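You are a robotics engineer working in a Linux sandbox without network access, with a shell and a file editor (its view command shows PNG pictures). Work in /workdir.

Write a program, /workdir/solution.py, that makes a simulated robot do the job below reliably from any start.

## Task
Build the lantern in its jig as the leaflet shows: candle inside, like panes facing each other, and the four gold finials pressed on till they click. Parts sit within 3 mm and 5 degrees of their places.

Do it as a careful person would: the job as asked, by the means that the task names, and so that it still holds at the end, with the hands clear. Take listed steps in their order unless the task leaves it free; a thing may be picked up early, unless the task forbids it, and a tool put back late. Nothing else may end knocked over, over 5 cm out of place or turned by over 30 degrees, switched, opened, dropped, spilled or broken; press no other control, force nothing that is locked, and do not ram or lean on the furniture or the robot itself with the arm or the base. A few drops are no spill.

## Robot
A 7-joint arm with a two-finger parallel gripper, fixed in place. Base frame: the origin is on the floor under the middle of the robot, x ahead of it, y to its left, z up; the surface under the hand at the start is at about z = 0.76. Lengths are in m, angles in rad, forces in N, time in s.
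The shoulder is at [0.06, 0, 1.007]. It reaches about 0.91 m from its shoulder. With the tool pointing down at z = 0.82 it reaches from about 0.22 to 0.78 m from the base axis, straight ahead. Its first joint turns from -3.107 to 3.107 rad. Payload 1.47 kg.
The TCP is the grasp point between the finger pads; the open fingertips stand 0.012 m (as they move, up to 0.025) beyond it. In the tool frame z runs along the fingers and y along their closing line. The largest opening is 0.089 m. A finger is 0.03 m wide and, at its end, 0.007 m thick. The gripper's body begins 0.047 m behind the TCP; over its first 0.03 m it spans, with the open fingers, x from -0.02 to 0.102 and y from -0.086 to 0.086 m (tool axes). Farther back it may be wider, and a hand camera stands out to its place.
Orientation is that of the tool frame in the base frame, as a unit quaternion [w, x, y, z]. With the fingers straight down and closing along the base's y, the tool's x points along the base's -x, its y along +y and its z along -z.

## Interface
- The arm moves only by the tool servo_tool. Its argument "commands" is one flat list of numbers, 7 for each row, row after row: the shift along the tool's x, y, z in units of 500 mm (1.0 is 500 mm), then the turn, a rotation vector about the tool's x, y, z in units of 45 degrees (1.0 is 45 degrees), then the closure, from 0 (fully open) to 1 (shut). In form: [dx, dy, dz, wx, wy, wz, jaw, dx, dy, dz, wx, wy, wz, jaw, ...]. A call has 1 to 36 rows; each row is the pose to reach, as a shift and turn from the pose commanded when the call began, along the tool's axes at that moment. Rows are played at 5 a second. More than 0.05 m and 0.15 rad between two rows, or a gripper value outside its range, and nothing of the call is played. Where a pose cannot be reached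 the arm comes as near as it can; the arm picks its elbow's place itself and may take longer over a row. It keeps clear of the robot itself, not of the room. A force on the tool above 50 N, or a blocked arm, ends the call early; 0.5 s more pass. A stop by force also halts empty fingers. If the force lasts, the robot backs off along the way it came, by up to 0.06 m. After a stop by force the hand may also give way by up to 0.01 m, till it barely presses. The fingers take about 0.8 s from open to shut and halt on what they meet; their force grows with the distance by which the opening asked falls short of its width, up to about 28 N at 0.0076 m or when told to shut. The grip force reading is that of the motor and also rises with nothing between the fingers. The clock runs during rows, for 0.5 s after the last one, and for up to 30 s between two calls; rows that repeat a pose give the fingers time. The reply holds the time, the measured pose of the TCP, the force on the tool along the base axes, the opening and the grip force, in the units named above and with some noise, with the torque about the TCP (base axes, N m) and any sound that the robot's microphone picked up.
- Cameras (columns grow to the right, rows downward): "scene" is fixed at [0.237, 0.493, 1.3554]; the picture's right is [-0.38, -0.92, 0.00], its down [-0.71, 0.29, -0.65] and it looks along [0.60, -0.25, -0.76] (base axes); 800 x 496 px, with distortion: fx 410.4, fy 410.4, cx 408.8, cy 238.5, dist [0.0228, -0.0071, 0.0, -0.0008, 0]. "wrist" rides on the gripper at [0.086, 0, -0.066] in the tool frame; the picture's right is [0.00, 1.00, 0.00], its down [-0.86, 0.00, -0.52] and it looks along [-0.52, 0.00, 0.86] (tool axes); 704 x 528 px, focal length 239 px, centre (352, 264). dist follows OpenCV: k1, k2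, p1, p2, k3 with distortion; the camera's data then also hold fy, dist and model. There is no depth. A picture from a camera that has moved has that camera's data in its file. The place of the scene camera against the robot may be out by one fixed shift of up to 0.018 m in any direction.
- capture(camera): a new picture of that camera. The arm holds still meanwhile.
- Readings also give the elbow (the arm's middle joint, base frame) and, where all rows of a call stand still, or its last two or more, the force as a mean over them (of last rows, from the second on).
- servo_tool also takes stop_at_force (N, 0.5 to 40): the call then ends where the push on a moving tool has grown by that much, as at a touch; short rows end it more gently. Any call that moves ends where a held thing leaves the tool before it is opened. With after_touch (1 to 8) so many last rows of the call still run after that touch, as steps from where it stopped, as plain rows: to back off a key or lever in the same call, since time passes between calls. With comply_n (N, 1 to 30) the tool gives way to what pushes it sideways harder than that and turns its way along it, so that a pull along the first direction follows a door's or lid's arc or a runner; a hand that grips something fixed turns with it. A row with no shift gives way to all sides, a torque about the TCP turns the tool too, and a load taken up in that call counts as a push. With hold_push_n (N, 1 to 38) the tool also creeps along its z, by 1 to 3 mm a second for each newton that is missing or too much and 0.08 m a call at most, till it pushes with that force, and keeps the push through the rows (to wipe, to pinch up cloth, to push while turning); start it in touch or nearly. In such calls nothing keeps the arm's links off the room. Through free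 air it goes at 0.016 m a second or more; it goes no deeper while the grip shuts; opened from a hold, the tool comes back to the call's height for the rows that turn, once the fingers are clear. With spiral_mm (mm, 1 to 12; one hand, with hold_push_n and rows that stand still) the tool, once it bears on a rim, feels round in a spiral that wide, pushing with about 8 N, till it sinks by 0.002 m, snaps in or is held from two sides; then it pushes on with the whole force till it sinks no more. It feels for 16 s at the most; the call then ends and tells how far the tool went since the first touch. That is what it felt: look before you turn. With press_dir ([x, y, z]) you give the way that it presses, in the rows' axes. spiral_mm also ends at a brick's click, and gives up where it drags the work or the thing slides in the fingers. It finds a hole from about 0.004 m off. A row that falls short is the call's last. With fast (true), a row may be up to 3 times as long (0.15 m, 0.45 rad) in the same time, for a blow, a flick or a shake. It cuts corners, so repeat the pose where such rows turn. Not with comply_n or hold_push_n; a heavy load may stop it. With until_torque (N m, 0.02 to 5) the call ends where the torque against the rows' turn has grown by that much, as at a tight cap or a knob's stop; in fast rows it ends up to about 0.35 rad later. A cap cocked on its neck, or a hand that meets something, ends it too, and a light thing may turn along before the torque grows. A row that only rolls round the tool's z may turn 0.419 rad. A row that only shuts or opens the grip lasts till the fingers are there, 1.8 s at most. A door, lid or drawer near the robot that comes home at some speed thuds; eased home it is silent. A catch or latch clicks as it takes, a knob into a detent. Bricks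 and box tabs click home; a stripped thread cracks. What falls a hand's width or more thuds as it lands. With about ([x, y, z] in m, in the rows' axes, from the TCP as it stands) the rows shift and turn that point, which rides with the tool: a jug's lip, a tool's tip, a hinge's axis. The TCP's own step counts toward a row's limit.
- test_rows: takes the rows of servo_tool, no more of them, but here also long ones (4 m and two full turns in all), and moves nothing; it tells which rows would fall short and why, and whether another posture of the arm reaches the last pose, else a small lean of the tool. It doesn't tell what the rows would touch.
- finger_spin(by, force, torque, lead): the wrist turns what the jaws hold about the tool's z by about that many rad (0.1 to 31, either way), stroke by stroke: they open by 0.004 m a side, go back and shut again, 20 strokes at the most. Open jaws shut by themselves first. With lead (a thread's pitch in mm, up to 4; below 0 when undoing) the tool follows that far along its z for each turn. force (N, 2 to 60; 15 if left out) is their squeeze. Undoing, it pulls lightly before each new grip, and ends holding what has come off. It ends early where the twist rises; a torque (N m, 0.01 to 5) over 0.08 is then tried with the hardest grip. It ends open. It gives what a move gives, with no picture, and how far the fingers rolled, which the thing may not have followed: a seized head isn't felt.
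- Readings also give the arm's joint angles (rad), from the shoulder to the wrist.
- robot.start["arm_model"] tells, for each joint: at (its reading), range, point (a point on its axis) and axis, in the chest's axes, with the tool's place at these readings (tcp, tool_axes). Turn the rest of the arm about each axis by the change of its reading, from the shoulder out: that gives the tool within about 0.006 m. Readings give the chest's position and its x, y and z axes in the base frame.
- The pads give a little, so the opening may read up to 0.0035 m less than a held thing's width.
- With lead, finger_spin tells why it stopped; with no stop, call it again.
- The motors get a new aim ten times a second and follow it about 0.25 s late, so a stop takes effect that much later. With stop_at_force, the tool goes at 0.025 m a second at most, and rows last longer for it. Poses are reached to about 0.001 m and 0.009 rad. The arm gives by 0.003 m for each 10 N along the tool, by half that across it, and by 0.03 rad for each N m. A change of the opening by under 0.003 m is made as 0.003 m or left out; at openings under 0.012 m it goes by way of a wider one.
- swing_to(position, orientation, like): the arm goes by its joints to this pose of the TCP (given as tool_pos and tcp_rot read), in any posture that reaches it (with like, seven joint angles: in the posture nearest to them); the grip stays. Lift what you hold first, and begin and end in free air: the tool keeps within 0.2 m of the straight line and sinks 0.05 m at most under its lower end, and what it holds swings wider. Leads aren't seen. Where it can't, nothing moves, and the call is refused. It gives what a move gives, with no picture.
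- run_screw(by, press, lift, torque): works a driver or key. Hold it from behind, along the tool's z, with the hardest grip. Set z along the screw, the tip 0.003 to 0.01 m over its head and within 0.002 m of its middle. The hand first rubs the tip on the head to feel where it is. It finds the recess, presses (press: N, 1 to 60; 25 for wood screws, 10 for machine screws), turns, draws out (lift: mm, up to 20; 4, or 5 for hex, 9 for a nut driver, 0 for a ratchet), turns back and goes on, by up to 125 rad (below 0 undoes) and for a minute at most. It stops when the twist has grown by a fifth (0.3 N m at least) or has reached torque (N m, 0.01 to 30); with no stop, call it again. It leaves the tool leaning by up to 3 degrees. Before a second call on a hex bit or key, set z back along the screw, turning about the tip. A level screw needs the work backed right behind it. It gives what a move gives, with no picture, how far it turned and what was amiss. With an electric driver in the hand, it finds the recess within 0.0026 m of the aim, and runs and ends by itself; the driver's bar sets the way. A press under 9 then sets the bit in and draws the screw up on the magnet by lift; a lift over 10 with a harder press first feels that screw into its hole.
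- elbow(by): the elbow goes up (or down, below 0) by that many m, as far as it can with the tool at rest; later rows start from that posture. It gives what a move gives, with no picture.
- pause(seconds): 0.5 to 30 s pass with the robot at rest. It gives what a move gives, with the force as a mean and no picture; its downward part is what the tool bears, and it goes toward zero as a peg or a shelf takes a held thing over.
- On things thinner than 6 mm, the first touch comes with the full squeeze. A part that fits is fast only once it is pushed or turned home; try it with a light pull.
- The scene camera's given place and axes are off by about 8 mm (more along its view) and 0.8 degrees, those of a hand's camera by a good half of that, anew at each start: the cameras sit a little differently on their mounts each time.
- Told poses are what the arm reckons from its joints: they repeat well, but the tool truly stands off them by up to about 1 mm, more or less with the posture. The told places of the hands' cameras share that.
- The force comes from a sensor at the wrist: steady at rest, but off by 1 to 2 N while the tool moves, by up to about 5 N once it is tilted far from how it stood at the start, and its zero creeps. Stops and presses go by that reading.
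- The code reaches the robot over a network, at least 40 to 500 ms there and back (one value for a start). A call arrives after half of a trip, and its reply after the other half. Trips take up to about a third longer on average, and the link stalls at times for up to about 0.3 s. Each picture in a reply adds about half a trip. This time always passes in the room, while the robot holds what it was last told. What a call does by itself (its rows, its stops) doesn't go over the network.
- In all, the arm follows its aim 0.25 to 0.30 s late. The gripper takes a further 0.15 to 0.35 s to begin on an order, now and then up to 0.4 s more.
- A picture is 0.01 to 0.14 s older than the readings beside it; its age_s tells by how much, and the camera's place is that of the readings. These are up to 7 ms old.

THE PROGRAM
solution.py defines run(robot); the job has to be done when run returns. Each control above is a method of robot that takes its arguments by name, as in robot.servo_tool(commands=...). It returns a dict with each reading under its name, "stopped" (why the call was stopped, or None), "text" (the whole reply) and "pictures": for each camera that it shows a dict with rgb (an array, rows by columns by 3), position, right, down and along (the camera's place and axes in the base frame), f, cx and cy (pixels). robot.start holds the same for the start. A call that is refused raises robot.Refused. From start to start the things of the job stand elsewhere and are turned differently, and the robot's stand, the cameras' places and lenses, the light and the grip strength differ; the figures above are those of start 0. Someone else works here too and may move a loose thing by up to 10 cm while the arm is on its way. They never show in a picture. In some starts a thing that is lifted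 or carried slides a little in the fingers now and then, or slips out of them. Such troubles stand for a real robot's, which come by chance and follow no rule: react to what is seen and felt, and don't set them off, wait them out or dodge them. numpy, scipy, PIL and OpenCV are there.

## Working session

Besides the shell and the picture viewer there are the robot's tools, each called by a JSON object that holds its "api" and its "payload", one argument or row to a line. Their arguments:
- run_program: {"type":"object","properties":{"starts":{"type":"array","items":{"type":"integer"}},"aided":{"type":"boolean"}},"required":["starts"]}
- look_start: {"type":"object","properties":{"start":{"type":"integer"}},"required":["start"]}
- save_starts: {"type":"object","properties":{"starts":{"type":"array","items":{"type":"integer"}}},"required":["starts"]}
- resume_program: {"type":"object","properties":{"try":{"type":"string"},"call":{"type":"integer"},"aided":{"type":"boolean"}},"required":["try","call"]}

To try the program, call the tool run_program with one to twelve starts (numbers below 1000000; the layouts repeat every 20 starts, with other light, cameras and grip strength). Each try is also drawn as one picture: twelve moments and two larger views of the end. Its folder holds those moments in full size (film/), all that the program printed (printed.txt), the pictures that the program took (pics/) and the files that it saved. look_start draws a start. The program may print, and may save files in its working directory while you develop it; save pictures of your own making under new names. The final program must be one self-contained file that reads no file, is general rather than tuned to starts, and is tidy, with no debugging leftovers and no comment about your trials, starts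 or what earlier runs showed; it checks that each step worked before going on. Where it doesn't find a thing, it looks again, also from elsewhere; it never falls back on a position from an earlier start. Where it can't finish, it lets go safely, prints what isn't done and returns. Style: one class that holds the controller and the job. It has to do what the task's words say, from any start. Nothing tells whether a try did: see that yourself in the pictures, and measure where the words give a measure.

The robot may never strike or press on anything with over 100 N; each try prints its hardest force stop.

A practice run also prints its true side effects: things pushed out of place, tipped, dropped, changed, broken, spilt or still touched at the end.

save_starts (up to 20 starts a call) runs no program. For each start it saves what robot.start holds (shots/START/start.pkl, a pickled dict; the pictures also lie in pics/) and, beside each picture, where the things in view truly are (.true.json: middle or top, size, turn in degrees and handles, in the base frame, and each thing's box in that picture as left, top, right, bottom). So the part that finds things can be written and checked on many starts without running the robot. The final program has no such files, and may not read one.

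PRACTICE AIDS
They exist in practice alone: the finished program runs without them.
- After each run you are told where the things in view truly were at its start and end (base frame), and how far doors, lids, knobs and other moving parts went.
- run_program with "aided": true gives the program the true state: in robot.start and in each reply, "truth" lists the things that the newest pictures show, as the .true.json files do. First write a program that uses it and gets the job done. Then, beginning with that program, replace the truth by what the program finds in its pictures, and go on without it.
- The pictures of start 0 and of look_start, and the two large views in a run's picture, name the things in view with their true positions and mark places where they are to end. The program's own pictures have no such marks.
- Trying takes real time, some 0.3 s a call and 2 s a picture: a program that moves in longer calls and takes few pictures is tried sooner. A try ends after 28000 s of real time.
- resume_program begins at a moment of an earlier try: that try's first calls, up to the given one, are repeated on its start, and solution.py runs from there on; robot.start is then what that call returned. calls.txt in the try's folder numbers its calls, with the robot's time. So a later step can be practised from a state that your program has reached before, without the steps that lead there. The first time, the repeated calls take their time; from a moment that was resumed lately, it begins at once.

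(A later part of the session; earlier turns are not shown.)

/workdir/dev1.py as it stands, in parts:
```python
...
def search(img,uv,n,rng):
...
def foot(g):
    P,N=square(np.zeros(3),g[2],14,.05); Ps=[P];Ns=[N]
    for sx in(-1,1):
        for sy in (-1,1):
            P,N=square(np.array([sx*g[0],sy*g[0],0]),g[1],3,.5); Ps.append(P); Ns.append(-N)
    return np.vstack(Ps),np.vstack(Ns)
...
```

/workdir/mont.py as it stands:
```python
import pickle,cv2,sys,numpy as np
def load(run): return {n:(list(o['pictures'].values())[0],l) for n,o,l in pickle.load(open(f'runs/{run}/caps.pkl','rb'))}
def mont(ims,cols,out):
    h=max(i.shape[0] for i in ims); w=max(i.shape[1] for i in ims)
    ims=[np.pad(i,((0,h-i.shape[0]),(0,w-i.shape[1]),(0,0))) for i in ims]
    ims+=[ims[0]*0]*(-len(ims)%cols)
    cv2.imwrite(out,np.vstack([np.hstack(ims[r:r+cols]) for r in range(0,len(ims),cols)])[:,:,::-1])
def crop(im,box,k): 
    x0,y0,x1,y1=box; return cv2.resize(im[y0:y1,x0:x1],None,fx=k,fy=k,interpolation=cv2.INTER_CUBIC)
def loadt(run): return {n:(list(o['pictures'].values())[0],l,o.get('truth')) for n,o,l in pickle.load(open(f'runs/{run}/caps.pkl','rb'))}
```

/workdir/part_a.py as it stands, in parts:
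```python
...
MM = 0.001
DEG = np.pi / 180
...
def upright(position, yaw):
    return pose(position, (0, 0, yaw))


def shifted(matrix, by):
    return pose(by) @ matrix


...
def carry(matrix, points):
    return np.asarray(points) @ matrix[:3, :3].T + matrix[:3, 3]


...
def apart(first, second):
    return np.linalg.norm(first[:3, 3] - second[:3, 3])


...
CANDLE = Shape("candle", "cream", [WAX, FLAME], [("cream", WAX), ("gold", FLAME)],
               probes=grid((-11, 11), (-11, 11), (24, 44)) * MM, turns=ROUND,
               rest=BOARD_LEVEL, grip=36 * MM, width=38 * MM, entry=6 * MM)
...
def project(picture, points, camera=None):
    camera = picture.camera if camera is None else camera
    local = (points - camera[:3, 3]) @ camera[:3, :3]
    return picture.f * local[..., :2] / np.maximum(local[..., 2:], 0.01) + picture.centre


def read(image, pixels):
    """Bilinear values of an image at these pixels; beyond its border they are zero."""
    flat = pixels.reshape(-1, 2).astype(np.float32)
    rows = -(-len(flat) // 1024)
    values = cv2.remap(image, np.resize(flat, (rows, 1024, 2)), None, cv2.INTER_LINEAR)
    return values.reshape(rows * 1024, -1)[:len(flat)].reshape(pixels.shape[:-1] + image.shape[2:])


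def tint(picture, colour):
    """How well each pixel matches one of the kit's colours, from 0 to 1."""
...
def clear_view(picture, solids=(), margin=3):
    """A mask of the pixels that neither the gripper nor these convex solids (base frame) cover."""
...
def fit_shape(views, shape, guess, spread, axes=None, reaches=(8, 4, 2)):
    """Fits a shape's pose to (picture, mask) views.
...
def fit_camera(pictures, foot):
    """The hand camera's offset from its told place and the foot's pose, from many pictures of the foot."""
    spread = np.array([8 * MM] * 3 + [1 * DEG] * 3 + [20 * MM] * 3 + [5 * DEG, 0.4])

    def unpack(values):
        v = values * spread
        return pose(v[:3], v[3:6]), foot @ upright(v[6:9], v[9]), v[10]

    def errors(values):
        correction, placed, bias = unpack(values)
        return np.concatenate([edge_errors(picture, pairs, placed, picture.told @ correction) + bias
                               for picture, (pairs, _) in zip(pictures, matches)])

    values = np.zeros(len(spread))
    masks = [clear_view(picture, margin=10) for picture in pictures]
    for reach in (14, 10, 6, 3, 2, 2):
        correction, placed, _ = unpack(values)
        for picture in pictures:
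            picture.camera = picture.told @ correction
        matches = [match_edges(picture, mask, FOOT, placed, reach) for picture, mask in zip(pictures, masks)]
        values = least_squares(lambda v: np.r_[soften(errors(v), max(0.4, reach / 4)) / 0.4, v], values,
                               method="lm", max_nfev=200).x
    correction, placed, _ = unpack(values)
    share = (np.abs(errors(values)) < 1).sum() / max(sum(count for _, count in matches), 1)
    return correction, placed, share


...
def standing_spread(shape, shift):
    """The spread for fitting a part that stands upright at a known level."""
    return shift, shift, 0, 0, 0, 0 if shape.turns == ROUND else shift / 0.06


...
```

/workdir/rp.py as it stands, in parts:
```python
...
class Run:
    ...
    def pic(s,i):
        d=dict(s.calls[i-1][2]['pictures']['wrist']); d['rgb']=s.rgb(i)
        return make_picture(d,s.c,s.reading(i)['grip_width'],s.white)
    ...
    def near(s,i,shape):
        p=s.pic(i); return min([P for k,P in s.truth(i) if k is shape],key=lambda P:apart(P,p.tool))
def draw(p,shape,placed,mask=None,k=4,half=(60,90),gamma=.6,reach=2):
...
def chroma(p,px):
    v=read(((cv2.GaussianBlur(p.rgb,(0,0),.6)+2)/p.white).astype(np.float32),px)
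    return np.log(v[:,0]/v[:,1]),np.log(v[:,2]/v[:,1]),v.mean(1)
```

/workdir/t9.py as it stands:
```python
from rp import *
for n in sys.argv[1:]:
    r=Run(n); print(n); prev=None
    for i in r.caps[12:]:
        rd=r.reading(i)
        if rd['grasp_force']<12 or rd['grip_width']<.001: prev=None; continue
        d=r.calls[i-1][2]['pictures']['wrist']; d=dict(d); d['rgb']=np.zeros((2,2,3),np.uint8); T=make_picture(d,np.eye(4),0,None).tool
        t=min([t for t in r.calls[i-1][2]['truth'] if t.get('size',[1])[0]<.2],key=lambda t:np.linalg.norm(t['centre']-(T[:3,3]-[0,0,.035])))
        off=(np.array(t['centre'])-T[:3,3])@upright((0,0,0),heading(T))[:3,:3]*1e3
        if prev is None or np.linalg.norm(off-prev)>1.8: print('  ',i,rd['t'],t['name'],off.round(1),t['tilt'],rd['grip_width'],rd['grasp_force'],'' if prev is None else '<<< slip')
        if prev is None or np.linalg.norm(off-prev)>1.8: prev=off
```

{"api": "run_program", "payload": {
  "starts": [10,21,22,23,24,25,26,33],
  "aided": true
}}

```text
start 10: the program ran to its end; ended at 740 s after 430 calls; force stops 0; side effects: none; picture: runs/011_start10/film.png
truly, at the start (base frame, m): battery candle middle [0.495, 0.295, 0.832], turned -90.0 degrees; grooved post middle [0.535, 0.485, 0.866], turned -90.0 degrees; grooved post middle [0.535, 0.415, 0.866], turned -90.0 degrees; grooved post middle [0.61, 0.485, 0.866], turned -90.0 degrees; grooved post middle [0.61, 0.415, 0.866], turned -90.0 degrees; pink lantern pane middle [0.65, -0.055, 0.848], turned -90.0 degrees; blue lantern pane middle [0.65, -0.175, 0.848], turned -90.0 degrees; blue lantern pane middle [0.59, -0.055, 0.848], turned -90.0 degrees; pink lantern pane middle [0.59, -0.175, 0.848], turned -90.0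 degrees; lantern top frame middle [0.615, 0.295, 0.83], turned -90.0 degrees; gilt finial middle [0.52, -0.02, 0.818], turned -90.0 degrees; gilt finial middle [0.52, -0.082, 0.818], turned -90.0 degrees; gilt finial middle [0.52, -0.144, 0.818], turned -90.0 degrees; gilt finial middle [0.52, -0.206, 0.818], turned -90.0 degrees
truly, at the end (base frame, m): battery candle middle [0.571, 0.119, 0.848], turned -87.0 degrees; grooved post middle [0.619, 0.072, 0.874], turned -91.0 degrees; grooved post middle [0.619, 0.168, 0.875], turned 0.0 degrees; grooved post middle [0.522, 0.072, 0.875], turned -90.0 degrees; grooved post middle [0.523, 0.168, 0.874], turned 180.0 degrees; pink lantern pane middle [0.523, 0.121, 0.87], turned -91.0 degrees; blue lantern pane middle [0.571, 0.072, 0.87], turned 0.0 degrees; blue lantern pane middle [0.571, 0.168, 0.87], turned 0.0 degrees; lantern top frame middle [0.571, 0.12, 0.944], turned 90.0 degrees; gilt finial middle [0.619, 0.168, 0.941], turned -90.0 degrees; gilt finial middle [0.619, 0.072, 0.941], turned -91.0 degrees; gilt finial middle [0.523, 0.168, 0.941], turned -90.0 degrees; gilt finial middle [0.522, 0.072, 0.941], turned -81.0 degrees; lantern foot middle [0.57, 0.12, 0.811], turned -90.0 degrees; lantern work board middle [0.57, 0.12, 0.792], turned -90.0 degrees; sponge middle [0.85, 0.145, 0.776]
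truly, parts that move: drying box door turns from 0 (shut) to 110 (open) degrees: 0 at the start, 0 to 0 on the way, 0 at the end; drying box knob turns from -35 (shut) to 35 (open) degrees: -35 at the start, -35 to -35 on the way, -35 at the end
Trying again: the candle is not where it was.
The lantern is built.
calls 430 t 739.5 real 1017

start 21: the program ran to its end; ended at 680 s after 409 calls; force stops 0; side effects: none; picture: runs/011_start21/film.png
truly, at the start (base frame, m): battery candle middle [0.345, 0.295, 0.832], turned -90.0 degrees; grooved post middle [0.385, 0.485, 0.866], turned -90.0 degrees; grooved post middle [0.385, 0.415, 0.866], turned -90.0 degrees; grooved post middle [0.46, 0.485, 0.866], turned -90.0 degrees; grooved post middle [0.46, 0.415, 0.866], turned -90.0 degrees; pink lantern pane middle [0.5, -0.055, 0.848], turned -90.0 degrees; blue lantern pane middle [0.5, -0.175, 0.848], turned -90.0 degrees; blue lantern pane middle [0.44, -0.055, 0.848], turned -90.0 degrees; pink lantern pane middle [0.44, -0.175, 0.848], turned -90.0 degrees; lantern top frame middle [0.465, 0.295, 0.83], turned -90.0 degrees; gilt finial middle [0.37, -0.02, 0.818], turned -90.0 degrees; gilt finial middle [0.37, -0.082, 0.818], turned -90.0 degrees; gilt finial middle [0.37, -0.144, 0.818], turned -90.0 degrees; gilt finial middle [0.37, -0.206, 0.818], turned -90.0 degrees; drying box door middle [0.751, -0.126, 0.887], turned to 0.0 degrees (shut 0.0, open 110.0); lantern foot middle [0.42, 0.12, 0.811], turned -90.0 degrees
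truly, at the end (base frame, m): battery candle middle [0.42, 0.12, 0.848], turned -90.0 degrees; grooved post middle [0.469, 0.072, 0.874], turned -90.0 degrees; grooved post middle [0.469, 0.168, 0.874], turned -180.0 degrees; grooved post middle [0.373, 0.072, 0.874], turned -91.0 degrees; grooved post middle [0.373, 0.168, 0.874], turned -1.0 degrees; pink lantern pane middle [0.373, 0.121, 0.87], turned 90.0 degrees; blue lantern pane middle [0.421, 0.072, 0.87], turned 0.0 degrees; blue lantern pane middle [0.421, 0.168, 0.87], turned 0.0 degrees; lantern top frame middle [0.42, 0.12, 0.944], turned -90.0 degrees; gilt finial middle [0.469, 0.168, 0.941], turned -89.0 degrees; gilt finial middle [0.469, 0.072, 0.941], turned -90.0 degrees; gilt finial middle [0.373, 0.168, 0.941], turned -90.0 degrees; gilt finial middle [0.373, 0.072, 0.941], turned -90.0 degrees; lantern foot middle [0.42, 0.12, 0.811], turned -90.0 degrees; lantern work board middle [0.42, 0.12, 0.792], turned -90.0 degrees; sponge middle [0.7, 0.145, 0.776]
truly, parts that move: drying box door turns from 0 (shut) to 110 (open) degrees: 0 at the start, 0 to 0 on the way, 0 at the end; drying box knob turns from -35 (shut) to 35 (open) degrees: -35 at the start, -35 to -35 on the way, -35 at the end
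The lantern is built.
calls 409 t 679.6 real 987

start 22: the program ran to its end; ended at 163 s after 97 calls; force stops 0; side effects: none; picture: runs/011_start22/film.png
truly, at the start (base frame, m): battery candle middle [0.395, 0.095, 0.832], turned -90.0 degrees; grooved post middle [0.435, 0.285, 0.866], turned -90.0 degrees; grooved post middle [0.435, 0.215, 0.866], turned -90.0 degrees; grooved post middle [0.51, 0.285, 0.866], turned -90.0 degrees; grooved post middle [0.51, 0.215, 0.866], turned -90.0 degrees; pink lantern pane middle [0.55, -0.255, 0.848], turned -90.0 degrees; blue lantern pane middle [0.55, -0.375, 0.848], turned -90.0 degrees; blue lantern pane middle [0.49, -0.255, 0.848], turned -90.0 degrees; pink lantern pane middle [0.49, -0.375, 0.848], turned -90.0 degrees; lantern top frame middle [0.515, 0.095, 0.83], turned -90.0 degrees; gilt finial middle [0.42, -0.22, 0.818], turned -90.0 degrees; gilt finial middle [0.42, -0.282, 0.818], turned -90.0 degrees; gilt finial middle [0.42, -0.344, 0.818], turned -90.0 degrees; gilt finial middle [0.42, -0.406, 0.818], turned -90.0 degrees; lantern foot middle [0.47, -0.08, 0.811], turned -90.0 degrees; lantern work board middle [0.47, -0.08, 0.792], turned -90.0 degrees
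truly, at the end (base frame, m): battery candle middle [0.395, 0.095, 0.832], turned -90.0 degrees; grooved post middle [0.435, 0.285, 0.866], turned -90.0 degrees; grooved post middle [0.435, 0.215, 0.866], turned -90.0 degrees; grooved post middle [0.51, 0.285, 0.866], turned -90.0 degrees; grooved post middle [0.51, 0.215, 0.866], turned -90.0 degrees; pink lantern pane middle [0.55, -0.255, 0.848], turned -90.0 degrees; blue lantern pane middle [0.55, -0.375, 0.848], turned -90.0 degrees; blue lantern pane middle [0.49, -0.255, 0.848], turned -90.0 degrees; pink lantern pane middle [0.49, -0.375, 0.848], turned -90.0 degrees; lantern top frame middle [0.515, 0.095, 0.83], turned -90.0 degrees; gilt finial middle [0.42, -0.22, 0.818], turned -90.0 degrees; gilt finial middle [0.42, -0.282, 0.818], turned -90.0 degrees; gilt finial middle [0.42, -0.344, 0.818], turned -90.0 degrees; gilt finial middle [0.42, -0.406, 0.818], turned -90.0 degrees; lantern foot middle [0.47, -0.08, 0.811], turned -90.0 degrees; lantern work board middle [0.47, -0.08, 0.792], turned -90.0 degrees
Stopped: the lantern's foot is not to be found. Not done: candle, post, post, post, post, pink pane, blue pane, blue pane, pink pane, top frame, finial, finial, finial, finial.
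calls 97 t 163.1 real 181

start 23: the program ran to its end; ended at 752 s after 411 calls; force stops 0; side effects: none; picture: runs/011_start23/film.png
truly, at the start (base frame, m): battery candle middle [0.345, 0.195, 0.832], turned -90.0 degrees; grooved post middle [0.385, 0.385, 0.866], turned -90.0 degrees; grooved post middle [0.385, 0.315, 0.866], turned -90.0 degrees; grooved post middle [0.46, 0.385, 0.866], turned -90.0 degrees; grooved post middle [0.46, 0.315, 0.866], turned -90.0 degrees; pink lantern pane middle [0.5, -0.155, 0.848], turned -90.0 degrees; blue lantern pane middle [0.5, -0.275, 0.848], turned -90.0 degrees; blue lantern pane middle [0.44, -0.155, 0.848], turned -90.0 degrees; pink lantern pane middle [0.44, -0.275, 0.848], turned -90.0 degrees; lantern top frame middle [0.465, 0.195, 0.83], turned -90.0 degrees; gilt finial middle [0.37, -0.12, 0.818], turned -90.0 degrees; gilt finial middle [0.37, -0.182, 0.818], turned -90.0 degrees; gilt finial middle [0.37, -0.244, 0.818], turned -90.0 degrees; gilt finial middle [0.37, -0.306, 0.818], turned -90.0 degrees; lantern foot middle [0.42, 0.02, 0.811], turned -90.0 degrees; lantern work board middle [0.42, 0.02, 0.792], turned -90.0 degrees
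truly, at the end (base frame, m): battery candle middle [0.42, 0.02, 0.848], turned -90.0 degrees; grooved post middle [0.469, 0.068, 0.874], turned 0.0 degrees; grooved post middle [0.372, -0.028, 0.874], turned -90.0 degrees; grooved post middle [0.373, 0.069, 0.874], turned 0.0 degrees; pink lantern pane middle [0.372, 0.021, 0.87], turned 90.0 degrees; blue lantern pane middle [0.421, -0.028, 0.87], turned 0.0 degrees; blue lantern pane middle [0.421, 0.069, 0.87], turned 0.0 degrees; lantern top frame middle [0.42, 0.021, 0.944], turned -90.0 degrees; gilt finial middle [0.469, 0.068, 0.941], turned -90.0 degrees; gilt finial middle [0.468, -0.028, 0.941], turned -90.0 degrees; gilt finial middle [0.373, 0.069, 0.941], turned -90.0 degrees; gilt finial middle [0.372, -0.028, 0.941], turned -90.0 degrees; lantern foot middle [0.42, 0.02, 0.811], turned -90.0 degrees; lantern work board middle [0.42, 0.02, 0.792], turned -90.0 degrees; sponge middle [0.7, 0.045, 0.776]; felt block middle [0.675, 0.155, 0.774], turned -55.0 degrees
truly, parts that move: drying box door turns from 0 (shut) to 110 (open) degrees: 0 at the start, 0 to 0 on the way, 0 at the end; drying box knob turns from -35 (shut) to 35 (open) degrees: -35 at the start, -35 to -35 on the way, -35 at the end
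The lantern is built.
calls 411 t 752.3 real 1091

start 24: the program ran to its end; ended at 738 s after 461 calls; force stops 0; side effects: none; picture: runs/011_start24/film.png
truly, at the start (base frame, m): battery candle middle [0.395, 0.245, 0.832], turned -90.0 degrees; grooved post middle [0.435, 0.435, 0.866], turned -90.0 degrees; grooved post middle [0.435, 0.365, 0.866], turned -90.0 degrees; grooved post middle [0.51, 0.435, 0.866], turned -90.0 degrees; grooved post middle [0.51, 0.365, 0.866], turned -90.0 degrees; pink lantern pane middle [0.55, -0.105, 0.848], turned -90.0 degrees; blue lantern pane middle [0.55, -0.225, 0.848], turned -90.0 degrees; blue lantern pane middle [0.49, -0.105, 0.848], turned -90.0 degrees; pink lantern pane middle [0.49, -0.225, 0.848], turned -90.0 degrees; lantern top frame middle [0.515, 0.245, 0.83], turned -90.0 degrees; gilt finial middle [0.42, -0.07, 0.818], turned -90.0 degrees; gilt finial middle [0.42, -0.132, 0.818], turned -90.0 degrees; gilt finial middle [0.42, -0.194, 0.818], turned -90.0 degrees; gilt finial middle [0.42, -0.256, 0.818], turned -90.0 degrees; lantern foot middle [0.47, 0.07, 0.811], turned -90.0 degrees; lantern work board middle [0.47, 0.07, 0.792], turned -90.0 degrees
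truly, at the end (base frame, m): battery candle middle [0.47, 0.07, 0.848], turned -89.0 degrees; grooved post middle [0.519, 0.118, 0.874], turned 0.0 degrees; grooved post middle [0.422, 0.022, 0.874], turned -90.0 degrees; grooved post middle [0.423, 0.118, 0.874], turned 0.0 degrees; pink lantern pane middle [0.423, 0.07, 0.87], turned 89.0 degrees; blue lantern pane middle [0.471, 0.022, 0.87], turned 0.0 degrees; blue lantern pane middle [0.472, 0.119, 0.87], turned 0.0 degrees; lantern top frame middle [0.47, 0.071, 0.944], turned -90.0 degrees; gilt finial middle [0.519, 0.118, 0.941], turned -90.0 degrees; gilt finial middle [0.519, 0.022, 0.941], turned -90.0 degrees; gilt finial middle [0.423, 0.118, 0.941], turned -89.0 degrees; gilt finial middle [0.422, 0.022, 0.941], turned -90.0 degrees; lantern foot middle [0.47, 0.07, 0.811], turned -90.0 degrees; lantern work board middle [0.47, 0.07, 0.792], turned -90.0 degrees; sponge middle [0.75, 0.095, 0.776]; felt block middle [0.725, 0.205, 0.774], turned -55.0 degrees
truly, parts that move: drying box door turns from 0 (shut) to 110 (open) degrees: 0 at the start, 0 to 0 on the way, 0 at the end
Trying again: the candle is not where it was.
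The lantern is built.
calls 461 t 737.7 real 1052

start 25: the program ran to its end; ended at 753 s after 424 calls; force stops 0; side effects: none; picture: runs/011_start25/film.png
truly, at the start (base frame, m): battery candle middle [0.445, 0.145, 0.832], turned -90.0 degrees; grooved post middle [0.485, 0.335, 0.866], turned -90.0 degrees; grooved post middle [0.485, 0.265, 0.866], turned -90.0 degrees; grooved post middle [0.56, 0.335, 0.866], turned -90.0 degrees; grooved post middle [0.56, 0.265, 0.866], turned -90.0 degrees; pink lantern pane middle [0.6, -0.205, 0.848], turned -90.0 degrees; blue lantern pane middle [0.6, -0.325, 0.848], turned -90.0 degrees; blue lantern pane middle [0.54, -0.205, 0.848], turned -90.0 degrees; pink lantern pane middle [0.54, -0.325, 0.848], turned -90.0 degrees; lantern top frame middle [0.565, 0.145, 0.83], turned -90.0 degrees; gilt finial middle [0.47, -0.17, 0.818], turned -90.0 degrees; gilt finial middle [0.47, -0.232, 0.818], turned -90.0 degrees; gilt finial middle [0.47, -0.294, 0.818], turned -90.0 degrees; gilt finial middle [0.47, -0.356, 0.818], turned -90.0 degrees; lantern foot middle [0.52, -0.03, 0.811], turned -90.0 degrees
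truly, at the end (base frame, m): battery candle middle [0.52, -0.031, 0.848], turned -90.0 degrees; grooved post middle [0.569, 0.018, 0.874], turned -180.0 degrees; grooved post middle [0.473, -0.078, 0.875], turned -91.0 degrees; grooved post middle [0.473, 0.018, 0.874], turned 0.0 degrees; blue lantern pane middle [0.521, -0.079, 0.87], turned 180.0 degrees; blue lantern pane middle [0.521, 0.017, 0.87], turned 0.0 degrees; pink lantern pane middle [0.473, -0.03, 0.87], turned 91.0 degrees; lantern top frame middle [0.52, -0.03, 0.944], turned 90.0 degrees; gilt finial middle [0.569, 0.018, 0.941], turned -91.0 degrees; gilt finial middle [0.569, -0.078, 0.941], turned -88.0 degrees; gilt finial middle [0.473, 0.018, 0.941], turned -89.0 degrees; gilt finial middle [0.473, -0.078, 0.941], turned -89.0 degrees; lantern foot middle [0.52, -0.03, 0.811], turned -90.0 degrees; lantern work board middle [0.52, -0.03, 0.792], turned -90.0 degrees; sponge middle [0.8, -0.005, 0.776]; felt block middle [0.775, 0.105, 0.774], turned -55.0 degrees
truly, parts that move: drying box door turns from 0 (shut) to 110 (open) degrees: 0 at the start, 0 to 0 on the way, 0 at the end; drying box knob turns from -35 (shut) to 35 (open) degrees: -35 at the start, -35 to -35 on the way, -35 at the end
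The lantern is built.
calls 424 t 752.6 real 1053

start 26: the program ran to its end; ended at 700 s after 414 calls; force stops 0; side effects: none; picture: runs/011_start26/film.png
truly, at the start (base frame, m): battery candle middle [0.495, 0.145, 0.832], turned -90.0 degrees; grooved post middle [0.535, 0.335, 0.866], turned -90.0 degrees; grooved post middle [0.535, 0.265, 0.866], turned -90.0 degrees; grooved post middle [0.61, 0.335, 0.866], turned -90.0 degrees; grooved post middle [0.61, 0.265, 0.866], turned -90.0 degrees; pink lantern pane middle [0.65, -0.205, 0.848], turned -90.0 degrees; blue lantern pane middle [0.65, -0.325, 0.848], turned -90.0 degrees; blue lantern pane middle [0.59, -0.205, 0.848], turned -90.0 degrees; pink lantern pane middle [0.59, -0.325, 0.848], turned -90.0 degrees; lantern top frame middle [0.615, 0.145, 0.83], turned -90.0 degrees; gilt finial middle [0.52, -0.17, 0.818], turned -90.0 degrees; gilt finial middle [0.52, -0.232, 0.818], turned -90.0 degrees; gilt finial middle [0.52, -0.294, 0.818], turned -90.0 degrees; gilt finial middle [0.52, -0.356, 0.818], turned -90.0 degrees; lantern foot middle [0.57, -0.03, 0.811], turned -90.0 degrees; lantern work board middle [0.57, -0.03, 0.792], turned -90.0 degrees
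truly, at the end (base frame, m): battery candle middle [0.57, -0.03, 0.848], turned -90.0 degrees; grooved post middle [0.619, -0.078, 0.874], turned -91.0 degrees; grooved post middle [0.619, 0.017, 0.874], turned 0.0 degrees; grooved post middle [0.522, -0.078, 0.874], turned -91.0 degrees; grooved post middle [0.523, 0.018, 0.874], turned 0.0 degrees; pink lantern pane middle [0.523, -0.029, 0.87], turned 90.0 degrees; blue lantern pane middle [0.571, -0.078, 0.87], turned 0.0 degrees; blue lantern pane middle [0.571, 0.017, 0.87], turned 0.0 degrees; lantern top frame middle [0.57, -0.03, 0.944], turned -90.0 degrees; gilt finial middle [0.619, 0.018, 0.941], turned -90.0 degrees; gilt finial middle [0.619, -0.078, 0.941], turned -90.0 degrees; gilt finial middle [0.523, 0.018, 0.941], turned -90.0 degrees; gilt finial middle [0.522, -0.078, 0.941], turned -90.0 degrees; lantern foot middle [0.57, -0.03, 0.811], turned -90.0 degrees; lantern work board middle [0.57, -0.03, 0.792], turned -90.0 degrees; sponge middle [0.85, -0.005, 0.776]
truly, parts that move: drying box door turns from 0 (shut) to 110 (open) degrees: 0 at the start, 0 to 0 on the way, 0 at the end; drying box knob turns from -35 (shut) to 35 (open) degrees: -35 at the start, -35 to -35 on the way, -35 at the end
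The lantern is built.
calls 414 t 699.7 real 979

start 33: the program ran to its end; ended at 720 s after 425 calls; force stops 0; side effects: none; picture: runs/011_start33/film.png
truly, at the start (base frame, m): battery candle middle [0.395, 0.145, 0.832], turned -90.0 degrees; grooved post middle [0.435, 0.335, 0.866], turned -90.0 degrees; grooved post middle [0.435, 0.265, 0.866], turned -90.0 degrees; grooved post middle [0.51, 0.335, 0.866], turned -90.0 degrees; grooved post middle [0.51, 0.265, 0.866], turned -90.0 degrees; pink lantern pane middle [0.55, -0.205, 0.848], turned -90.0 degrees; blue lantern pane middle [0.55, -0.325, 0.848], turned -90.0 degrees; blue lantern pane middle [0.49, -0.205, 0.848], turned -90.0 degrees; pink lantern pane middle [0.49, -0.325, 0.848], turned -90.0 degrees; lantern top frame middle [0.515, 0.145, 0.83], turned -90.0 degrees; gilt finial middle [0.42, -0.17, 0.818], turned -90.0 degrees; gilt finial middle [0.42, -0.232, 0.818], turned -90.0 degrees; gilt finial middle [0.42, -0.294, 0.818], turned -90.0 degrees; gilt finial middle [0.42, -0.356, 0.818], turned -90.0 degrees; lantern foot middle [0.47, -0.03, 0.811], turned -90.0 degrees; lantern work board middle [0.47, -0.03, 0.792], turned -90.0 degrees
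truly, at the end (base frame, m): battery candle middle [0.47, -0.029, 0.848], turned -90.0 degrees; grooved post middle [0.519, 0.018, 0.874], turned 0.0 degrees; grooved post middle [0.423, -0.078, 0.874], turned -90.0 degrees; grooved post middle [0.423, 0.018, 0.874], turned -2.0 degrees; blue lantern pane middle [0.471, -0.078, 0.87], turned 180.0 degrees; blue lantern pane middle [0.471, 0.018, 0.87], turned 0.0 degrees; pink lantern pane middle [0.422, -0.03, 0.87], turned -90.0 degrees; lantern top frame middle [0.47, -0.029, 0.944], turned -90.0 degrees; gilt finial middle [0.519, 0.018, 0.941], turned -90.0 degrees; gilt finial middle [0.519, -0.078, 0.941], turned -83.0 degrees; gilt finial middle [0.423, 0.018, 0.941], turned -90.0 degrees; gilt finial middle [0.423, -0.078, 0.941], turned -90.0 degrees; lantern foot middle [0.47, -0.03, 0.811], turned -90.0 degrees; lantern work board middle [0.47, -0.03, 0.792], turned -90.0 degrees; sponge middle [0.75, -0.005, 0.776]; felt block middle [0.725, 0.105, 0.774], turned -55.0 degrees
truly, parts that move: drying box door turns from 0 (shut) to 110 (open) degrees: 0 at the start, 0 to 0 on the way, 0 at the end; drying box knob turns from -35 (shut) to 35 (open) degrees: -35 at the start, -35 to -35 on the way, -35 at the end
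The lantern is built.
calls 425 t 720.0 real 1088
```

```bash
cd /workdir; cat > lg.py <<'EOF'
import sys,re,glob,numpy as np
for d in sorted(glob.glob(f'runs/{sys.argv[1]}_start*')):
    L=open(d+'/log.txt').read().split('\n'); cur=''; out=[]; me={}; we={}
    for l in L:
        if '====' in l: cur=l.split('====')[1].strip()
        k=cur.split(' lean')[0].split()[-1] if cur else ''
        if 'STUCK' in l: out.append(f'   {cur}: '+l[:110])
        m=re.search(r'slide (\d+)',l)
        if m and int(m[1])>0: out.append(f'   {cur}: '+l[:130])
        if '!!!' in l and 'snap' not in l: out.append(f'   {cur}: '+l[:200])
        if 'shows False' in l or 'recover' in l or 'Traceback' in l: out.append(f'   {cur}: '+l[:100])
        m=re.search(r'ERR \[(.*?)\]',l)
        if m and ' measure' in l: me.setdefault(k,[]).append(np.array(m[1].split(),float))
        if m and ' watch_load' in l: we.setdefault(k,[]).append(np.array(m[1].split(),float))
    print(d,'measure',{k:float(np.abs(np.array(v)[:,:2]).max()) for k,v in me.items()},'held',{k:float(np.abs(np.array(v)[:,:2]).max()) for k,v in we.items()})
    print('\n'.join(out[:int(sys.argv[2]) if len(sys.argv)>2 else 12]))
EOF
python lg.py 011; head -c 1500 runs/011_start22/log.txt; python t9.py 011_start10 011_start2{1,3,4,5,6} 011_start33 | grep -B1 -e slip -e start | grep -v '^--'
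```

```text
runs/011_start10 measure {'candle': 0.5, 'post': 0.6, 'pane': 2.2, 'frame': 0.4, 'finial': 2.1} held {'candle': 0.8, 'post': 0.8, 'pane': 2.2, 'frame': 0.3, 'finial': 2.9}
   candle lean 0 pick 0 place 0: [37 t64 p36] recover 
   post lean 30 pick -0 place 0: [168 t294 p165] descend h 10.2 F [-0.9, -0.9, -0.4] T [-0.01, -0.11, 0.04] STUCK
runs/011_start21 measure {'candle': 1.1, 'post': 1.3, 'pane': 0.7, 'frame': 0.9, 'finial': 0.7} held {'candle': 1.1, 'post': 1.5, 'pane': 1.4, 'frame': 1.1, 'finial': 1.7}
   pink pane lean 0 pick 90 place 90: [175 t299 p170] descend h 3.6 F [0.2, 0.4, 0.8] T [-0.11, 0.09, -0.01] STUCK
   pink pane lean 0 pick -90 place 90: [244 t420 p244] watch_load slide 7 [-0.1 -0.1 96.6] [0.  0.1 0.1] ERR [-0.3 -0.9 -1.1] true yaw 90.0 tilt 0
runs/011_start22 measure {} held {}

runs/011_start23 measure {'candle': 1.4, 'post': 0.8, 'pane': 1.8, 'frame': 0.4, 'finial': 0.7} held {'candle': 1.8, 'post': 0.7, 'pane': 2.1, 'frame': 0.5, 'finial': 1.0}

runs/011_start24 measure {'candle': 0.5, 'post': 0.5, 'pane': 2.3, 'frame': 0.1, 'finial': 0.6} held {'candle': 0.7, 'post': 1.0, 'pane': 3.2, 'frame': 0.9, 'finial': 0.8}
   candle lean 0 pick -0 place -0: [37 t61 p36] recover 
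   post lean 0 pick -91 place -0: [143 t242 p139] descend h 3.7 F [0.6, -0.3, 0.0] T [0.03, 0.1, 0.0] STUCK
   post lean 0 pick -91 place -0: [144 t242 p144] watch_load slide 4 [ 0.4 -0.  89.6] [-0.1  0.1 -0.2] ERR [-1.  -0.2 -1.8] true yaw 0.0 tilt 0
   pink pane lean 0 pick -90 place 90: [274 t458 p271] descend h 100.0 F [-0.5, -0.2, 0.2] T [0.02, -0.1, -0.01] STUCK
   pink pane lean 0 pick -90 place 90: [280 t466 p277] descend h 100.0 F [-0.1, 0.2, 1.2] T [0.03, -0.08, -0.01] STUCK
   pink pane lean 0 pick -90 place 90: [288 t474 p285] descend h 99.6 F [0.2, -0.4, 0.3] T [0.05, -0.01, 0.0] STUCK
   pink pane lean 0 pick -90 place 90: [296 t482 p293] descend h 99.9 F [0.3, 0.0, 0.5] T [0.01, 0.01, 0.0] STUCK
runs/011_start25 measure {'candle': 0.1, 'post': 0.8, 'pane': 3.0, 'frame': 0.1, 'finial': 0.9} held {'candle': 0.6, 'post': 1.5, 'pane': 3.3, 'frame': 0.9, 'finial': 1.6}
   pink pane lean 0 pick -91 place -90: [173 t310 p173] watch_load slide 44 [ -0.4  -0.4 134. ] [ 0.6 -0.2 -0.3] ERR [ -0.8  -2.6 -45.8] true yaw -90.0 tilt 0
   pink pane lean 0 pick -91 place -90: [176 t312 p176] watch_load slide 44 [ -0.4  -0.5 134. ] [ 0.7 -0.2 -0.4] ERR [ -0.8  -2.6 -45.8] true yaw -90.0 tilt 0
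   pink pane lean 0 pick -91 place -90: [178 t313 p178] watch_load slide 44 [ -0.4  -0.5 134. ] [ 0.8 -0.2 -1.1] ERR [ -0.9  -3.3 -45.6] true yaw -90.0 tilt 1
   finial lean 0 pick 0 place 0: [297 t546 p297] watch_load slide 5 [-0.1  0.  34.8] [-0.2  0.1  0.1] ERR [-0.9 -0.5 -1. ] true yaw -90.0 tilt 0
   finial lean 0 pick 0 place 0: [300 t552 p300] watch_load slide 5 [-0.1  0.  34.8] [-0.2  0.1  0.1] ERR [-0.8 -0.2 -0.8] true yaw -90.0 tilt 0
   finial lean 0 pick 0 place 0: [302 t554 p302] watch_load slide 5 [-0.1 -0.  34.8] [-0.2  0.1  0.1] ERR [-0.3 -0.1 -0.7] true yaw -90.0 tilt 0
runs/011_start26 measure {'candle': 0.9, 'post': 0.4, 'pane': 1.4, 'frame': 0.1, 'finial': 0.5} held {'candle': 0.6, 'post': 0.9, 'pane': 2.1, 'frame': 0.5, 'finial': 1.1}

runs/011_start33 measure {'candle': 0.8, 'post': 1.3, 'pane': 3.3, 'frame': 1.0, 'finial': 0.7} held {'candle': 1.3, 'post': 1.3, 'pane': 2.1, 'frame': 1.2, 'finial': 1.5}
   pink pane lean 0 pick -90 place 90: [178 t310 p175] descend h 100.2 F [0.6, 0.1, 1.0] T [0.0, 0.08, -0.02] STUCK
   cam [ 0.3 -4.1  3.5] [-0.4  0.2  0.7] foot [479.2 -89.1 820.9] [ 0.   0.  -0.1] from [478. -92. 822.] [0. 0. 0.] 0.5242346938775511
   cam [ 2.9 -2.   5. ] [-0.4  1.   1.2] foot [476.9 -95.1 820. ] [ 0.   0.  -0.1] from [ 480. -100.  822.] [0. 0. 0.] 0.43478260869565216
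   cam [-0.1 -3.7  3.6] [-0.3  0.2  0.7] foot [479.3 -88.9 821.2] [ 0.   0.  -0.1] from [478. -88. 822.] [0. 0. 0.] 0.5178571428571429
   cam [ 0.  -4.2  3.5] [-0.4  0.2  0.7] foot [479.2 -89.1 820.9] [ 0.   0.  -0.1] from [482. -90. 822.] [0. 0. 0.] 0.5178571428571429
   cam [-0.1 -4.1  3.5] [-0.4  0.3  0.7] foot [479.3 -89.  820.8] [0. 0. 0.] from [476. -92. 822.] [0. 0. 0.] 0.5178571428571429
[97 t163 p96] let_go 
011_start10
   56 95.8 battery candle [-0.3 -1.  -3.8] 0 0.0381 25.8 
   65 112.7 lantern foot [ -0.5   0.3 -59.1] 0 0.0381 25.5 <<< slip
   406 702.0 gilt finial [ -2.3   0.2 -18.2] 0 0.0178 26.1 
011_start21
   40 66.9 battery candle [-0.7  1.2 -3.8] 0 0.038 27.4 
   49 82.8 lantern foot [  0.1   0.9 -58.7] 0 0.038 27.8 <<< slip
   64 106.0 grooved post [  1.7   0.4 -32.7] 0 0.0159 28.1 
   69 113.5 grooved post [ -0.1   0.8 -33. ] 0 0.0159 27.9 <<< slip
   88 147.6 grooved post [ -0.4   1.  -32.8] 0 0.0159 28.2 
   93 154.6 grooved post [  0.6   1.4 -35.8] 0 0.0159 28.0 <<< slip
   112 189.4 grooved post [ -1.2  -0.6 -32.3] 0 0.0159 27.7 
   117 196.6 grooved post [  0.    1.2 -32. ] 0 0.0159 27.7 <<< slip
   162 273.9 pink lantern pane [  0.7  -0.8 -41.6] 0 0.0029 25.1 
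   167 280.2 pink lantern pane [  1.2  -0.  -45.4] 0 0.0029 25.3 <<< slip
   211 362.2 blue lantern pane [ -0.2   0.1 -41.4] 0 0.0029 25.5 
   216 369.6 blue lantern pane [  0.5   0.1 -44.4] 0 0.0029 24.5 <<< slip
   235 405.1 pink lantern pane [ -0.9   0.2 -41.1] 0 0.0029 24.8 
   241 415.4 pink lantern pane [  0.9  -0.5 -46.9] 0 0.0029 24.5 <<< slip
   383 640.9 gilt finial [  0.2  -0.  -17.6] 0 0.018 27.7 
011_start23
   40 72.1 battery candle [-0.4  0.4 -3.1] 0 0.0381 27.8 
   49 89.6 lantern foot [  0.2   0.4 -57.9] 0 0.0381 28.1 <<< slip
   387 711.7 gilt finial [ -1.4   0.3 -18.1] 0 0.0181 27.4 
011_start24
   56 91.7 battery candle [-0.1 -0.3 -2.4] 0 0.038 27.8 
   65 107.4 lantern foot [  0.2  -0.  -57.7] 0 0.038 27.9 <<< slip
   130 216.9 grooved post [  0.5   0.5 -31.7] 0 0.016 28.2 
   139 234.4 grooved post [  0.7   0.2 -33.7] 0 0.016 28.3 <<< slip
   339 549.7 gilt finial [  0.4  -0.2 -17.7] 0 0.0179 28.0 
   344 555.9 gilt finial [  0.1   0.2 -14.7] 0 0.0179 28.2 <<< slip
   436 699.5 gilt finial [  0.2  -0.4 -18. ] 0 0.0179 28.1 
011_start25
   40 72.1 battery candle [ 0.1  0.7 -2.4] 0 0.0381 25.5 
   49 91.0 lantern foot [  0.5   0.2 -57.5] 0 0.0381 24.8 <<< slip
   66 117.3 grooved post [ -0.    0.1 -31.5] 0 0.016 24.8 
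   75 136.0 grooved post [ -0.    0.6 -34.1] 1 0.016 24.9 <<< slip
   193 346.1 blue lantern pane [  0.2   1.2 -40.4] 0 0.0029 21.9 
   201 358.8 blue lantern pane [  1.5  -0.1 -40.3] 0 0.0029 21.7 <<< slip
   241 440.6 pink lantern pane [  0.1  -0.4 -41.1] 0 0.0029 21.5 
   247 453.6 pink lantern pane [ -0.3   0.4 -43.9] 1 0.0029 21.6 <<< slip
   292 539.6 gilt finial [  0.4   0.2 -17.7] 0 0.0179 24.8 
   297 546.5 gilt finial [  0.7   0.6 -23.3] 0 0.0179 25.1 <<< slip
   397 708.8 gilt finial [  0.9  -0.2 -18.2] 0 0.0179 24.6 
011_start26
   40 67.9 battery candle [-0.7  0.  -2.5] 0 0.038 28.1 
   49 84.3 lantern foot [  0.7  -0.4 -57.2] 0 0.038 28.1 <<< slip
   387 660.0 gilt finial [ -0.6   0.8 -17.2] 0 0.018 27.9 
011_start33
   40 67.6 battery candle [-0.4 -1.  -2.4] 0 0.0382 27.9 
   49 85.8 lantern foot [ -0.7   0.2 -57.5] 0 0.0382 27.7 <<< slip
   114 198.0 grooved post [  1.9   0.3 -31.9] 0 0.0158 27.9 
   123 216.0 grooved post [  0.3  -1.  -32.3] 0 0.0158 27.6 <<< slip
   164 286.7 pink lantern pane [  3.4  -0.3 -39.7] 1 0.0036 24.7 
   170 297.8 pink lantern pane [  1.4  -0.6 -40. ] 1 0.0029 24.6 <<< slip
   183 312.5 pink lantern pane [  2.    1.3 -39.7] 1 0.0029 25.4 <<< slip
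```

```bash
cd /workdir && python - <<'EOF'
from rp import *
import glob
fs=sorted(glob.glob('runs/011_start22/pics/*_wrist.png'),key=lambda f:int(f.split('/')[-1].split('_')[0]))[1:]
mont([cv2.imread(f)[:,:,::-1] for f in (fs[0],fs[1],fs[4])],3,'v/a.png')
EOF
```

```text
(no output)
```

View /workdir/v/a.png

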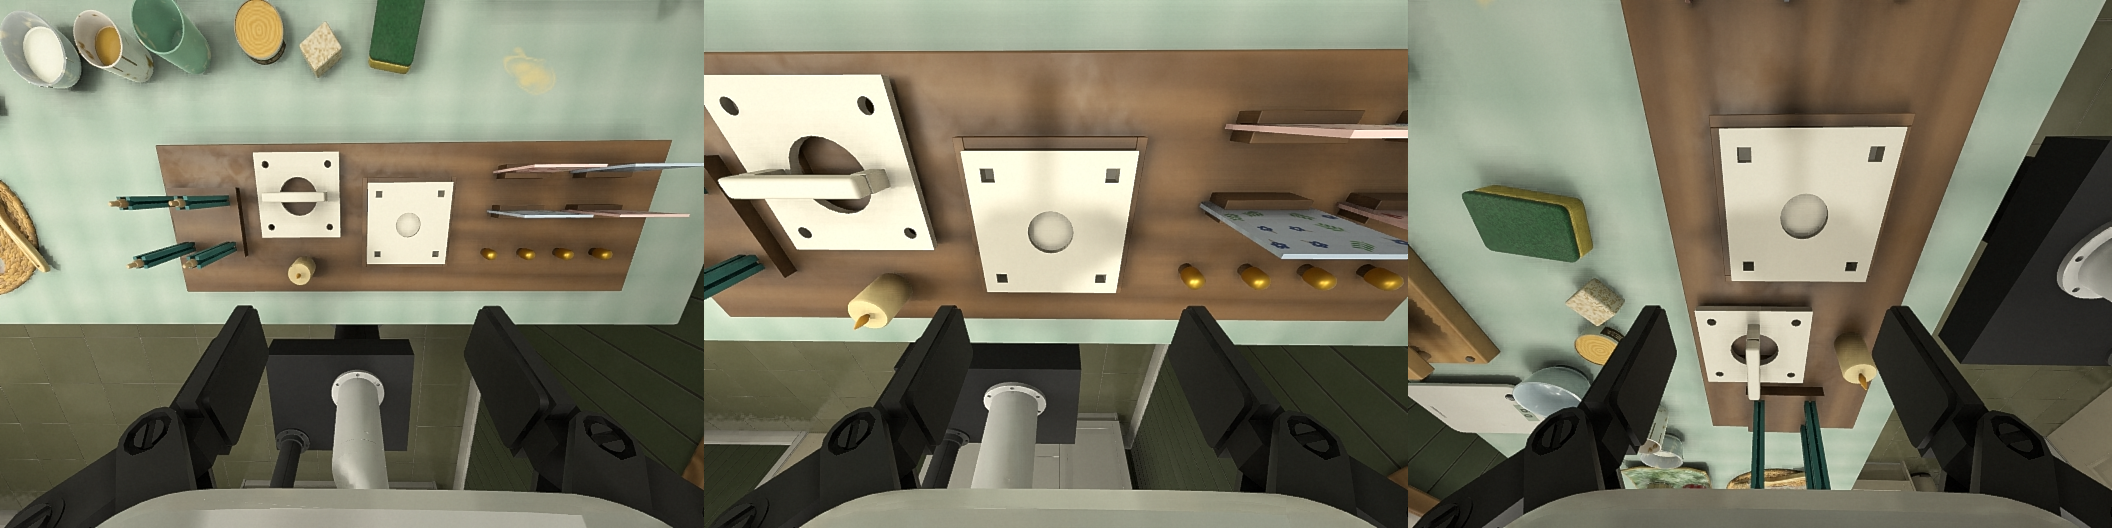

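```bash
cd /workdir && sed -i 's/for reach in (14, 10, 6, 3, 2, 2):/for reach in (36, 26, 18, 10, 6, 3, 2, 2):/' part_a.py && cat > t13.py <<'EOF'
from rp import *
import glob
rng=np.random.default_rng(0)
for name in ['011_start22','011_start10','011_start21','011_start23','011_start24','011_start25','011_start26','011_start33']:
    r=Run(name); ps=[r.pic(i) for i in r.caps[1:8]]; o=[]
    for k in range(6):
        a=rng.uniform(0,7); G=shifted(r.foot,(.02*np.cos(a),.02*np.sin(a),0))@upright((0,0,0),rng.normal()*2*DEG)
        c,f,s=fit_camera(ps,G); o.append(f'{apart(f,r.foot)*1e3:.1f}/{s:.2f}')
    print(name,r.foot[:3,3]*1e3,r.c[:3,3]*1e3,round(r.share,2),o)
EOF
time python t13.py
```

```text
011_start22 [469.9  -79.9  821.18] [-4.78  3.93  8.2 ] 1.0 ['0.0/1.00', '0.0/1.00', '0.0/1.00', '0.0/1.00', '0.0/1.00', '0.0/1.00']
011_start10 [570.39 120.23 821.39] [ 2.85 -0.75  3.07] 1.0 ['0.0/1.00', '0.0/1.00', '0.0/1.00', '0.0/1.00', '0.0/1.00', '0.0/1.00']
011_start21 [419.93 119.18 821.49] [-1.58 -1.48 -4.35] 1.0 ['0.0/1.00', '0.0/1.00', '0.0/1.00', '0.0/1.00', '0.0/1.00', '0.0/1.00']
011_start23 [420.36  19.73 821.18] [ 2.   -2.23 -0.05] 1.0 ['0.0/1.00', '0.0/1.00', '0.0/1.00', '0.0/1.00', '0.0/1.00', '0.0/1.00']
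011_start24 [469.96  69.89 821.08] [-2.09  3.53 -7.4 ] 1.0 ['0.0/1.00', '0.0/1.00', '0.0/1.00', '0.0/1.00', '0.0/1.00', '0.0/1.00']
011_start25 [519.49 -30.23 820.89] [-1.54  1.42 -2.7 ] 1.0 ['0.0/1.00', '0.0/1.00', '0.0/1.00', '0.0/1.00', '0.0/1.00', '0.0/1.00']
011_start26 [570.34 -30.05 820.25] [ 2.   -2.86 -4.43] 1.0 ['0.0/1.00', '0.0/1.00', '0.0/1.00', '0.0/1.00', '0.0/1.00', '0.0/1.00']
011_start33 [470.08 -29.3  820.85] [-3.4  -0.89 -1.33] 1.0 ['0.0/1.00', '0.0/1.00', '0.0/1.00', '0.0/1.00', '0.0/1.00', '0.0/1.00']
real	0m20.204s
user	0m20.980s
sys	0m0.235s
```

```bash
cd /workdir && grep -n -m14 "" runs/011_start24/log.txt | head -3 | cut -c1-150; grep -n -e "candle" runs/011_start24/log.txt | head; grep -n -e "candle" runs/011_start10/log.txt | head -5;  python - <<'EOF'
from rp import *
ims=[]
for n in ('011_start24','011_start10','011_start25'):
    r=Run(n); i=r.caps[12]; p=r.pic(i); P=r.near(i,CANDLE); ims.append(draw(p,CANDLE,P,half=(60,70),k=4))
    fit=fit_shape([(p,clear_view(p))],CANDLE,P,standing_spread(CANDLE,4*MM)); print(n,i,fit.share,fit.matched,(fit.pose-P)[:3,3]*1e3,r.white)
    t=np.dstack([tint(p,'cream'),tint(p,'gold'),tint(p,'wood')]); c=project(p,carry(P,(0,0,.03))).astype(int)
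    ims.append(crop((t*255).astype(np.uint8),(c[0]-60,c[1]-70,c[0]+60,c[1]+70),4))
    print(np.array(chroma(p,project(p,carry(P,np.array([(19,0,5),(19,0,20),(19,0,40),(13,13,20),(5,18,30),(10,0,46),(-10,8,46),(35,0,0),(0,35,0)])*MM)))))
mont(ims,4,'v/a.png')
EOF
```

```text
1:   cam [-2.1  3.5 -7.4] [ 0.4 -0.3  0.9] foot [470.   69.9 821.1] [ 0.   0.  -0.1] from [468.  66. 822.] [0. 0. 0.] 1.0
2:[33 t48 p33] survey 
3:     candle [-74.6 175.3 -22. ] [0. 0. 0.] ERR [ 0.7  0.3 -0.9] true yaw -90.0 tilt 0
3:     candle [-74.6 175.3 -22. ] [0. 0. 0.] ERR [ 0.7  0.3 -0.9] true yaw -90.0 tilt 0
17:[33 t48 p33] plan ==== candle lean 0 pick -0 place -0
20:     candle [-53.6 119.3 -22. ] [0. 0. 0.] ERR [ 0.6  0.3 -0.9] true yaw -89.0 tilt 0
34:[49 t73 p49] plan ==== candle lean 0 pick -0 place -0
37:      fit candle d [0.  1.1 0. ] [ 1.2 -0.  -0. ] n 53 s 0.48
40:      fit candle d [0. 0. 0.] [ 0.  0. -0.] n 49 s 0.45
43:      fit candle d [-0.  -0.1  0. ] [-0.1 -0.   0. ] n 49 s 0.45
47:      fit candle d [ 0. -0.  0.] [ 0.  0. -0.] n 81 s 0.76
3:     candle [-74.9 175.2 -22. ] [ 0.  0. -0.] ERR [ 0.3  0.4 -0.6] true yaw -90.0 tilt 0
17:[33 t52 p33] plan ==== candle lean 0 pick 0 place 0
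20:     candle [-75.1 259.6 -22. ] [ 0.  0. -0.] ERR [ 0.1  0.8 -0.6] true yaw -87.0 tilt 0
34:[49 t76 p49] plan ==== candle lean 0 pick 0 place 0
37:      fit candle d [-0.  -0.4  0. ] [-0.5 -0.  -0. ] n 66 s 0.49
011_start24 36 0.6929824561403509 79 [0.17 0.38 0.  ] [192.26 190.45 179.33]
[[ 0.07  0.06  0.07  0.09  0.1   0.08  0.07  0.19 -0.  ]
 [-0.22 -0.2  -0.21 -0.25 -0.29 -0.22 -0.21 -0.14  0.  ]
 [ 0.92  0.96  0.89  0.59  0.61  0.79  0.93  0.33  1.08]]
011_start10 36 0.5862068965517241 68 [0.21 0.05 0.  ] [227.64 213.1  193.92]
[[ 0.15  0.14  0.1   0.15  0.12  0.07  0.05  0.24  0.22]
 [-0.23 -0.34 -0.32 -0.3  -0.29 -0.21 -0.19 -0.29 -0.2 ]
 [ 0.22  0.32  0.44  0.4   0.5   0.76  0.96  0.21  0.29]]
011_start25 36 0.7264150943396226 77 [ 0.15 -0.1   0.  ] [234.59 218.26 189.31]
[[ 0.11  0.11  0.16  0.14  0.11  0.1   0.08  0.2   0.2 ]
 [-0.24 -0.27 -0.31 -0.32 -0.3  -0.3  -0.26 -0.18 -0.18]
 [ 0.43  0.42  0.41  0.39  0.52  0.43  0.63  0.28  0.47]]
```

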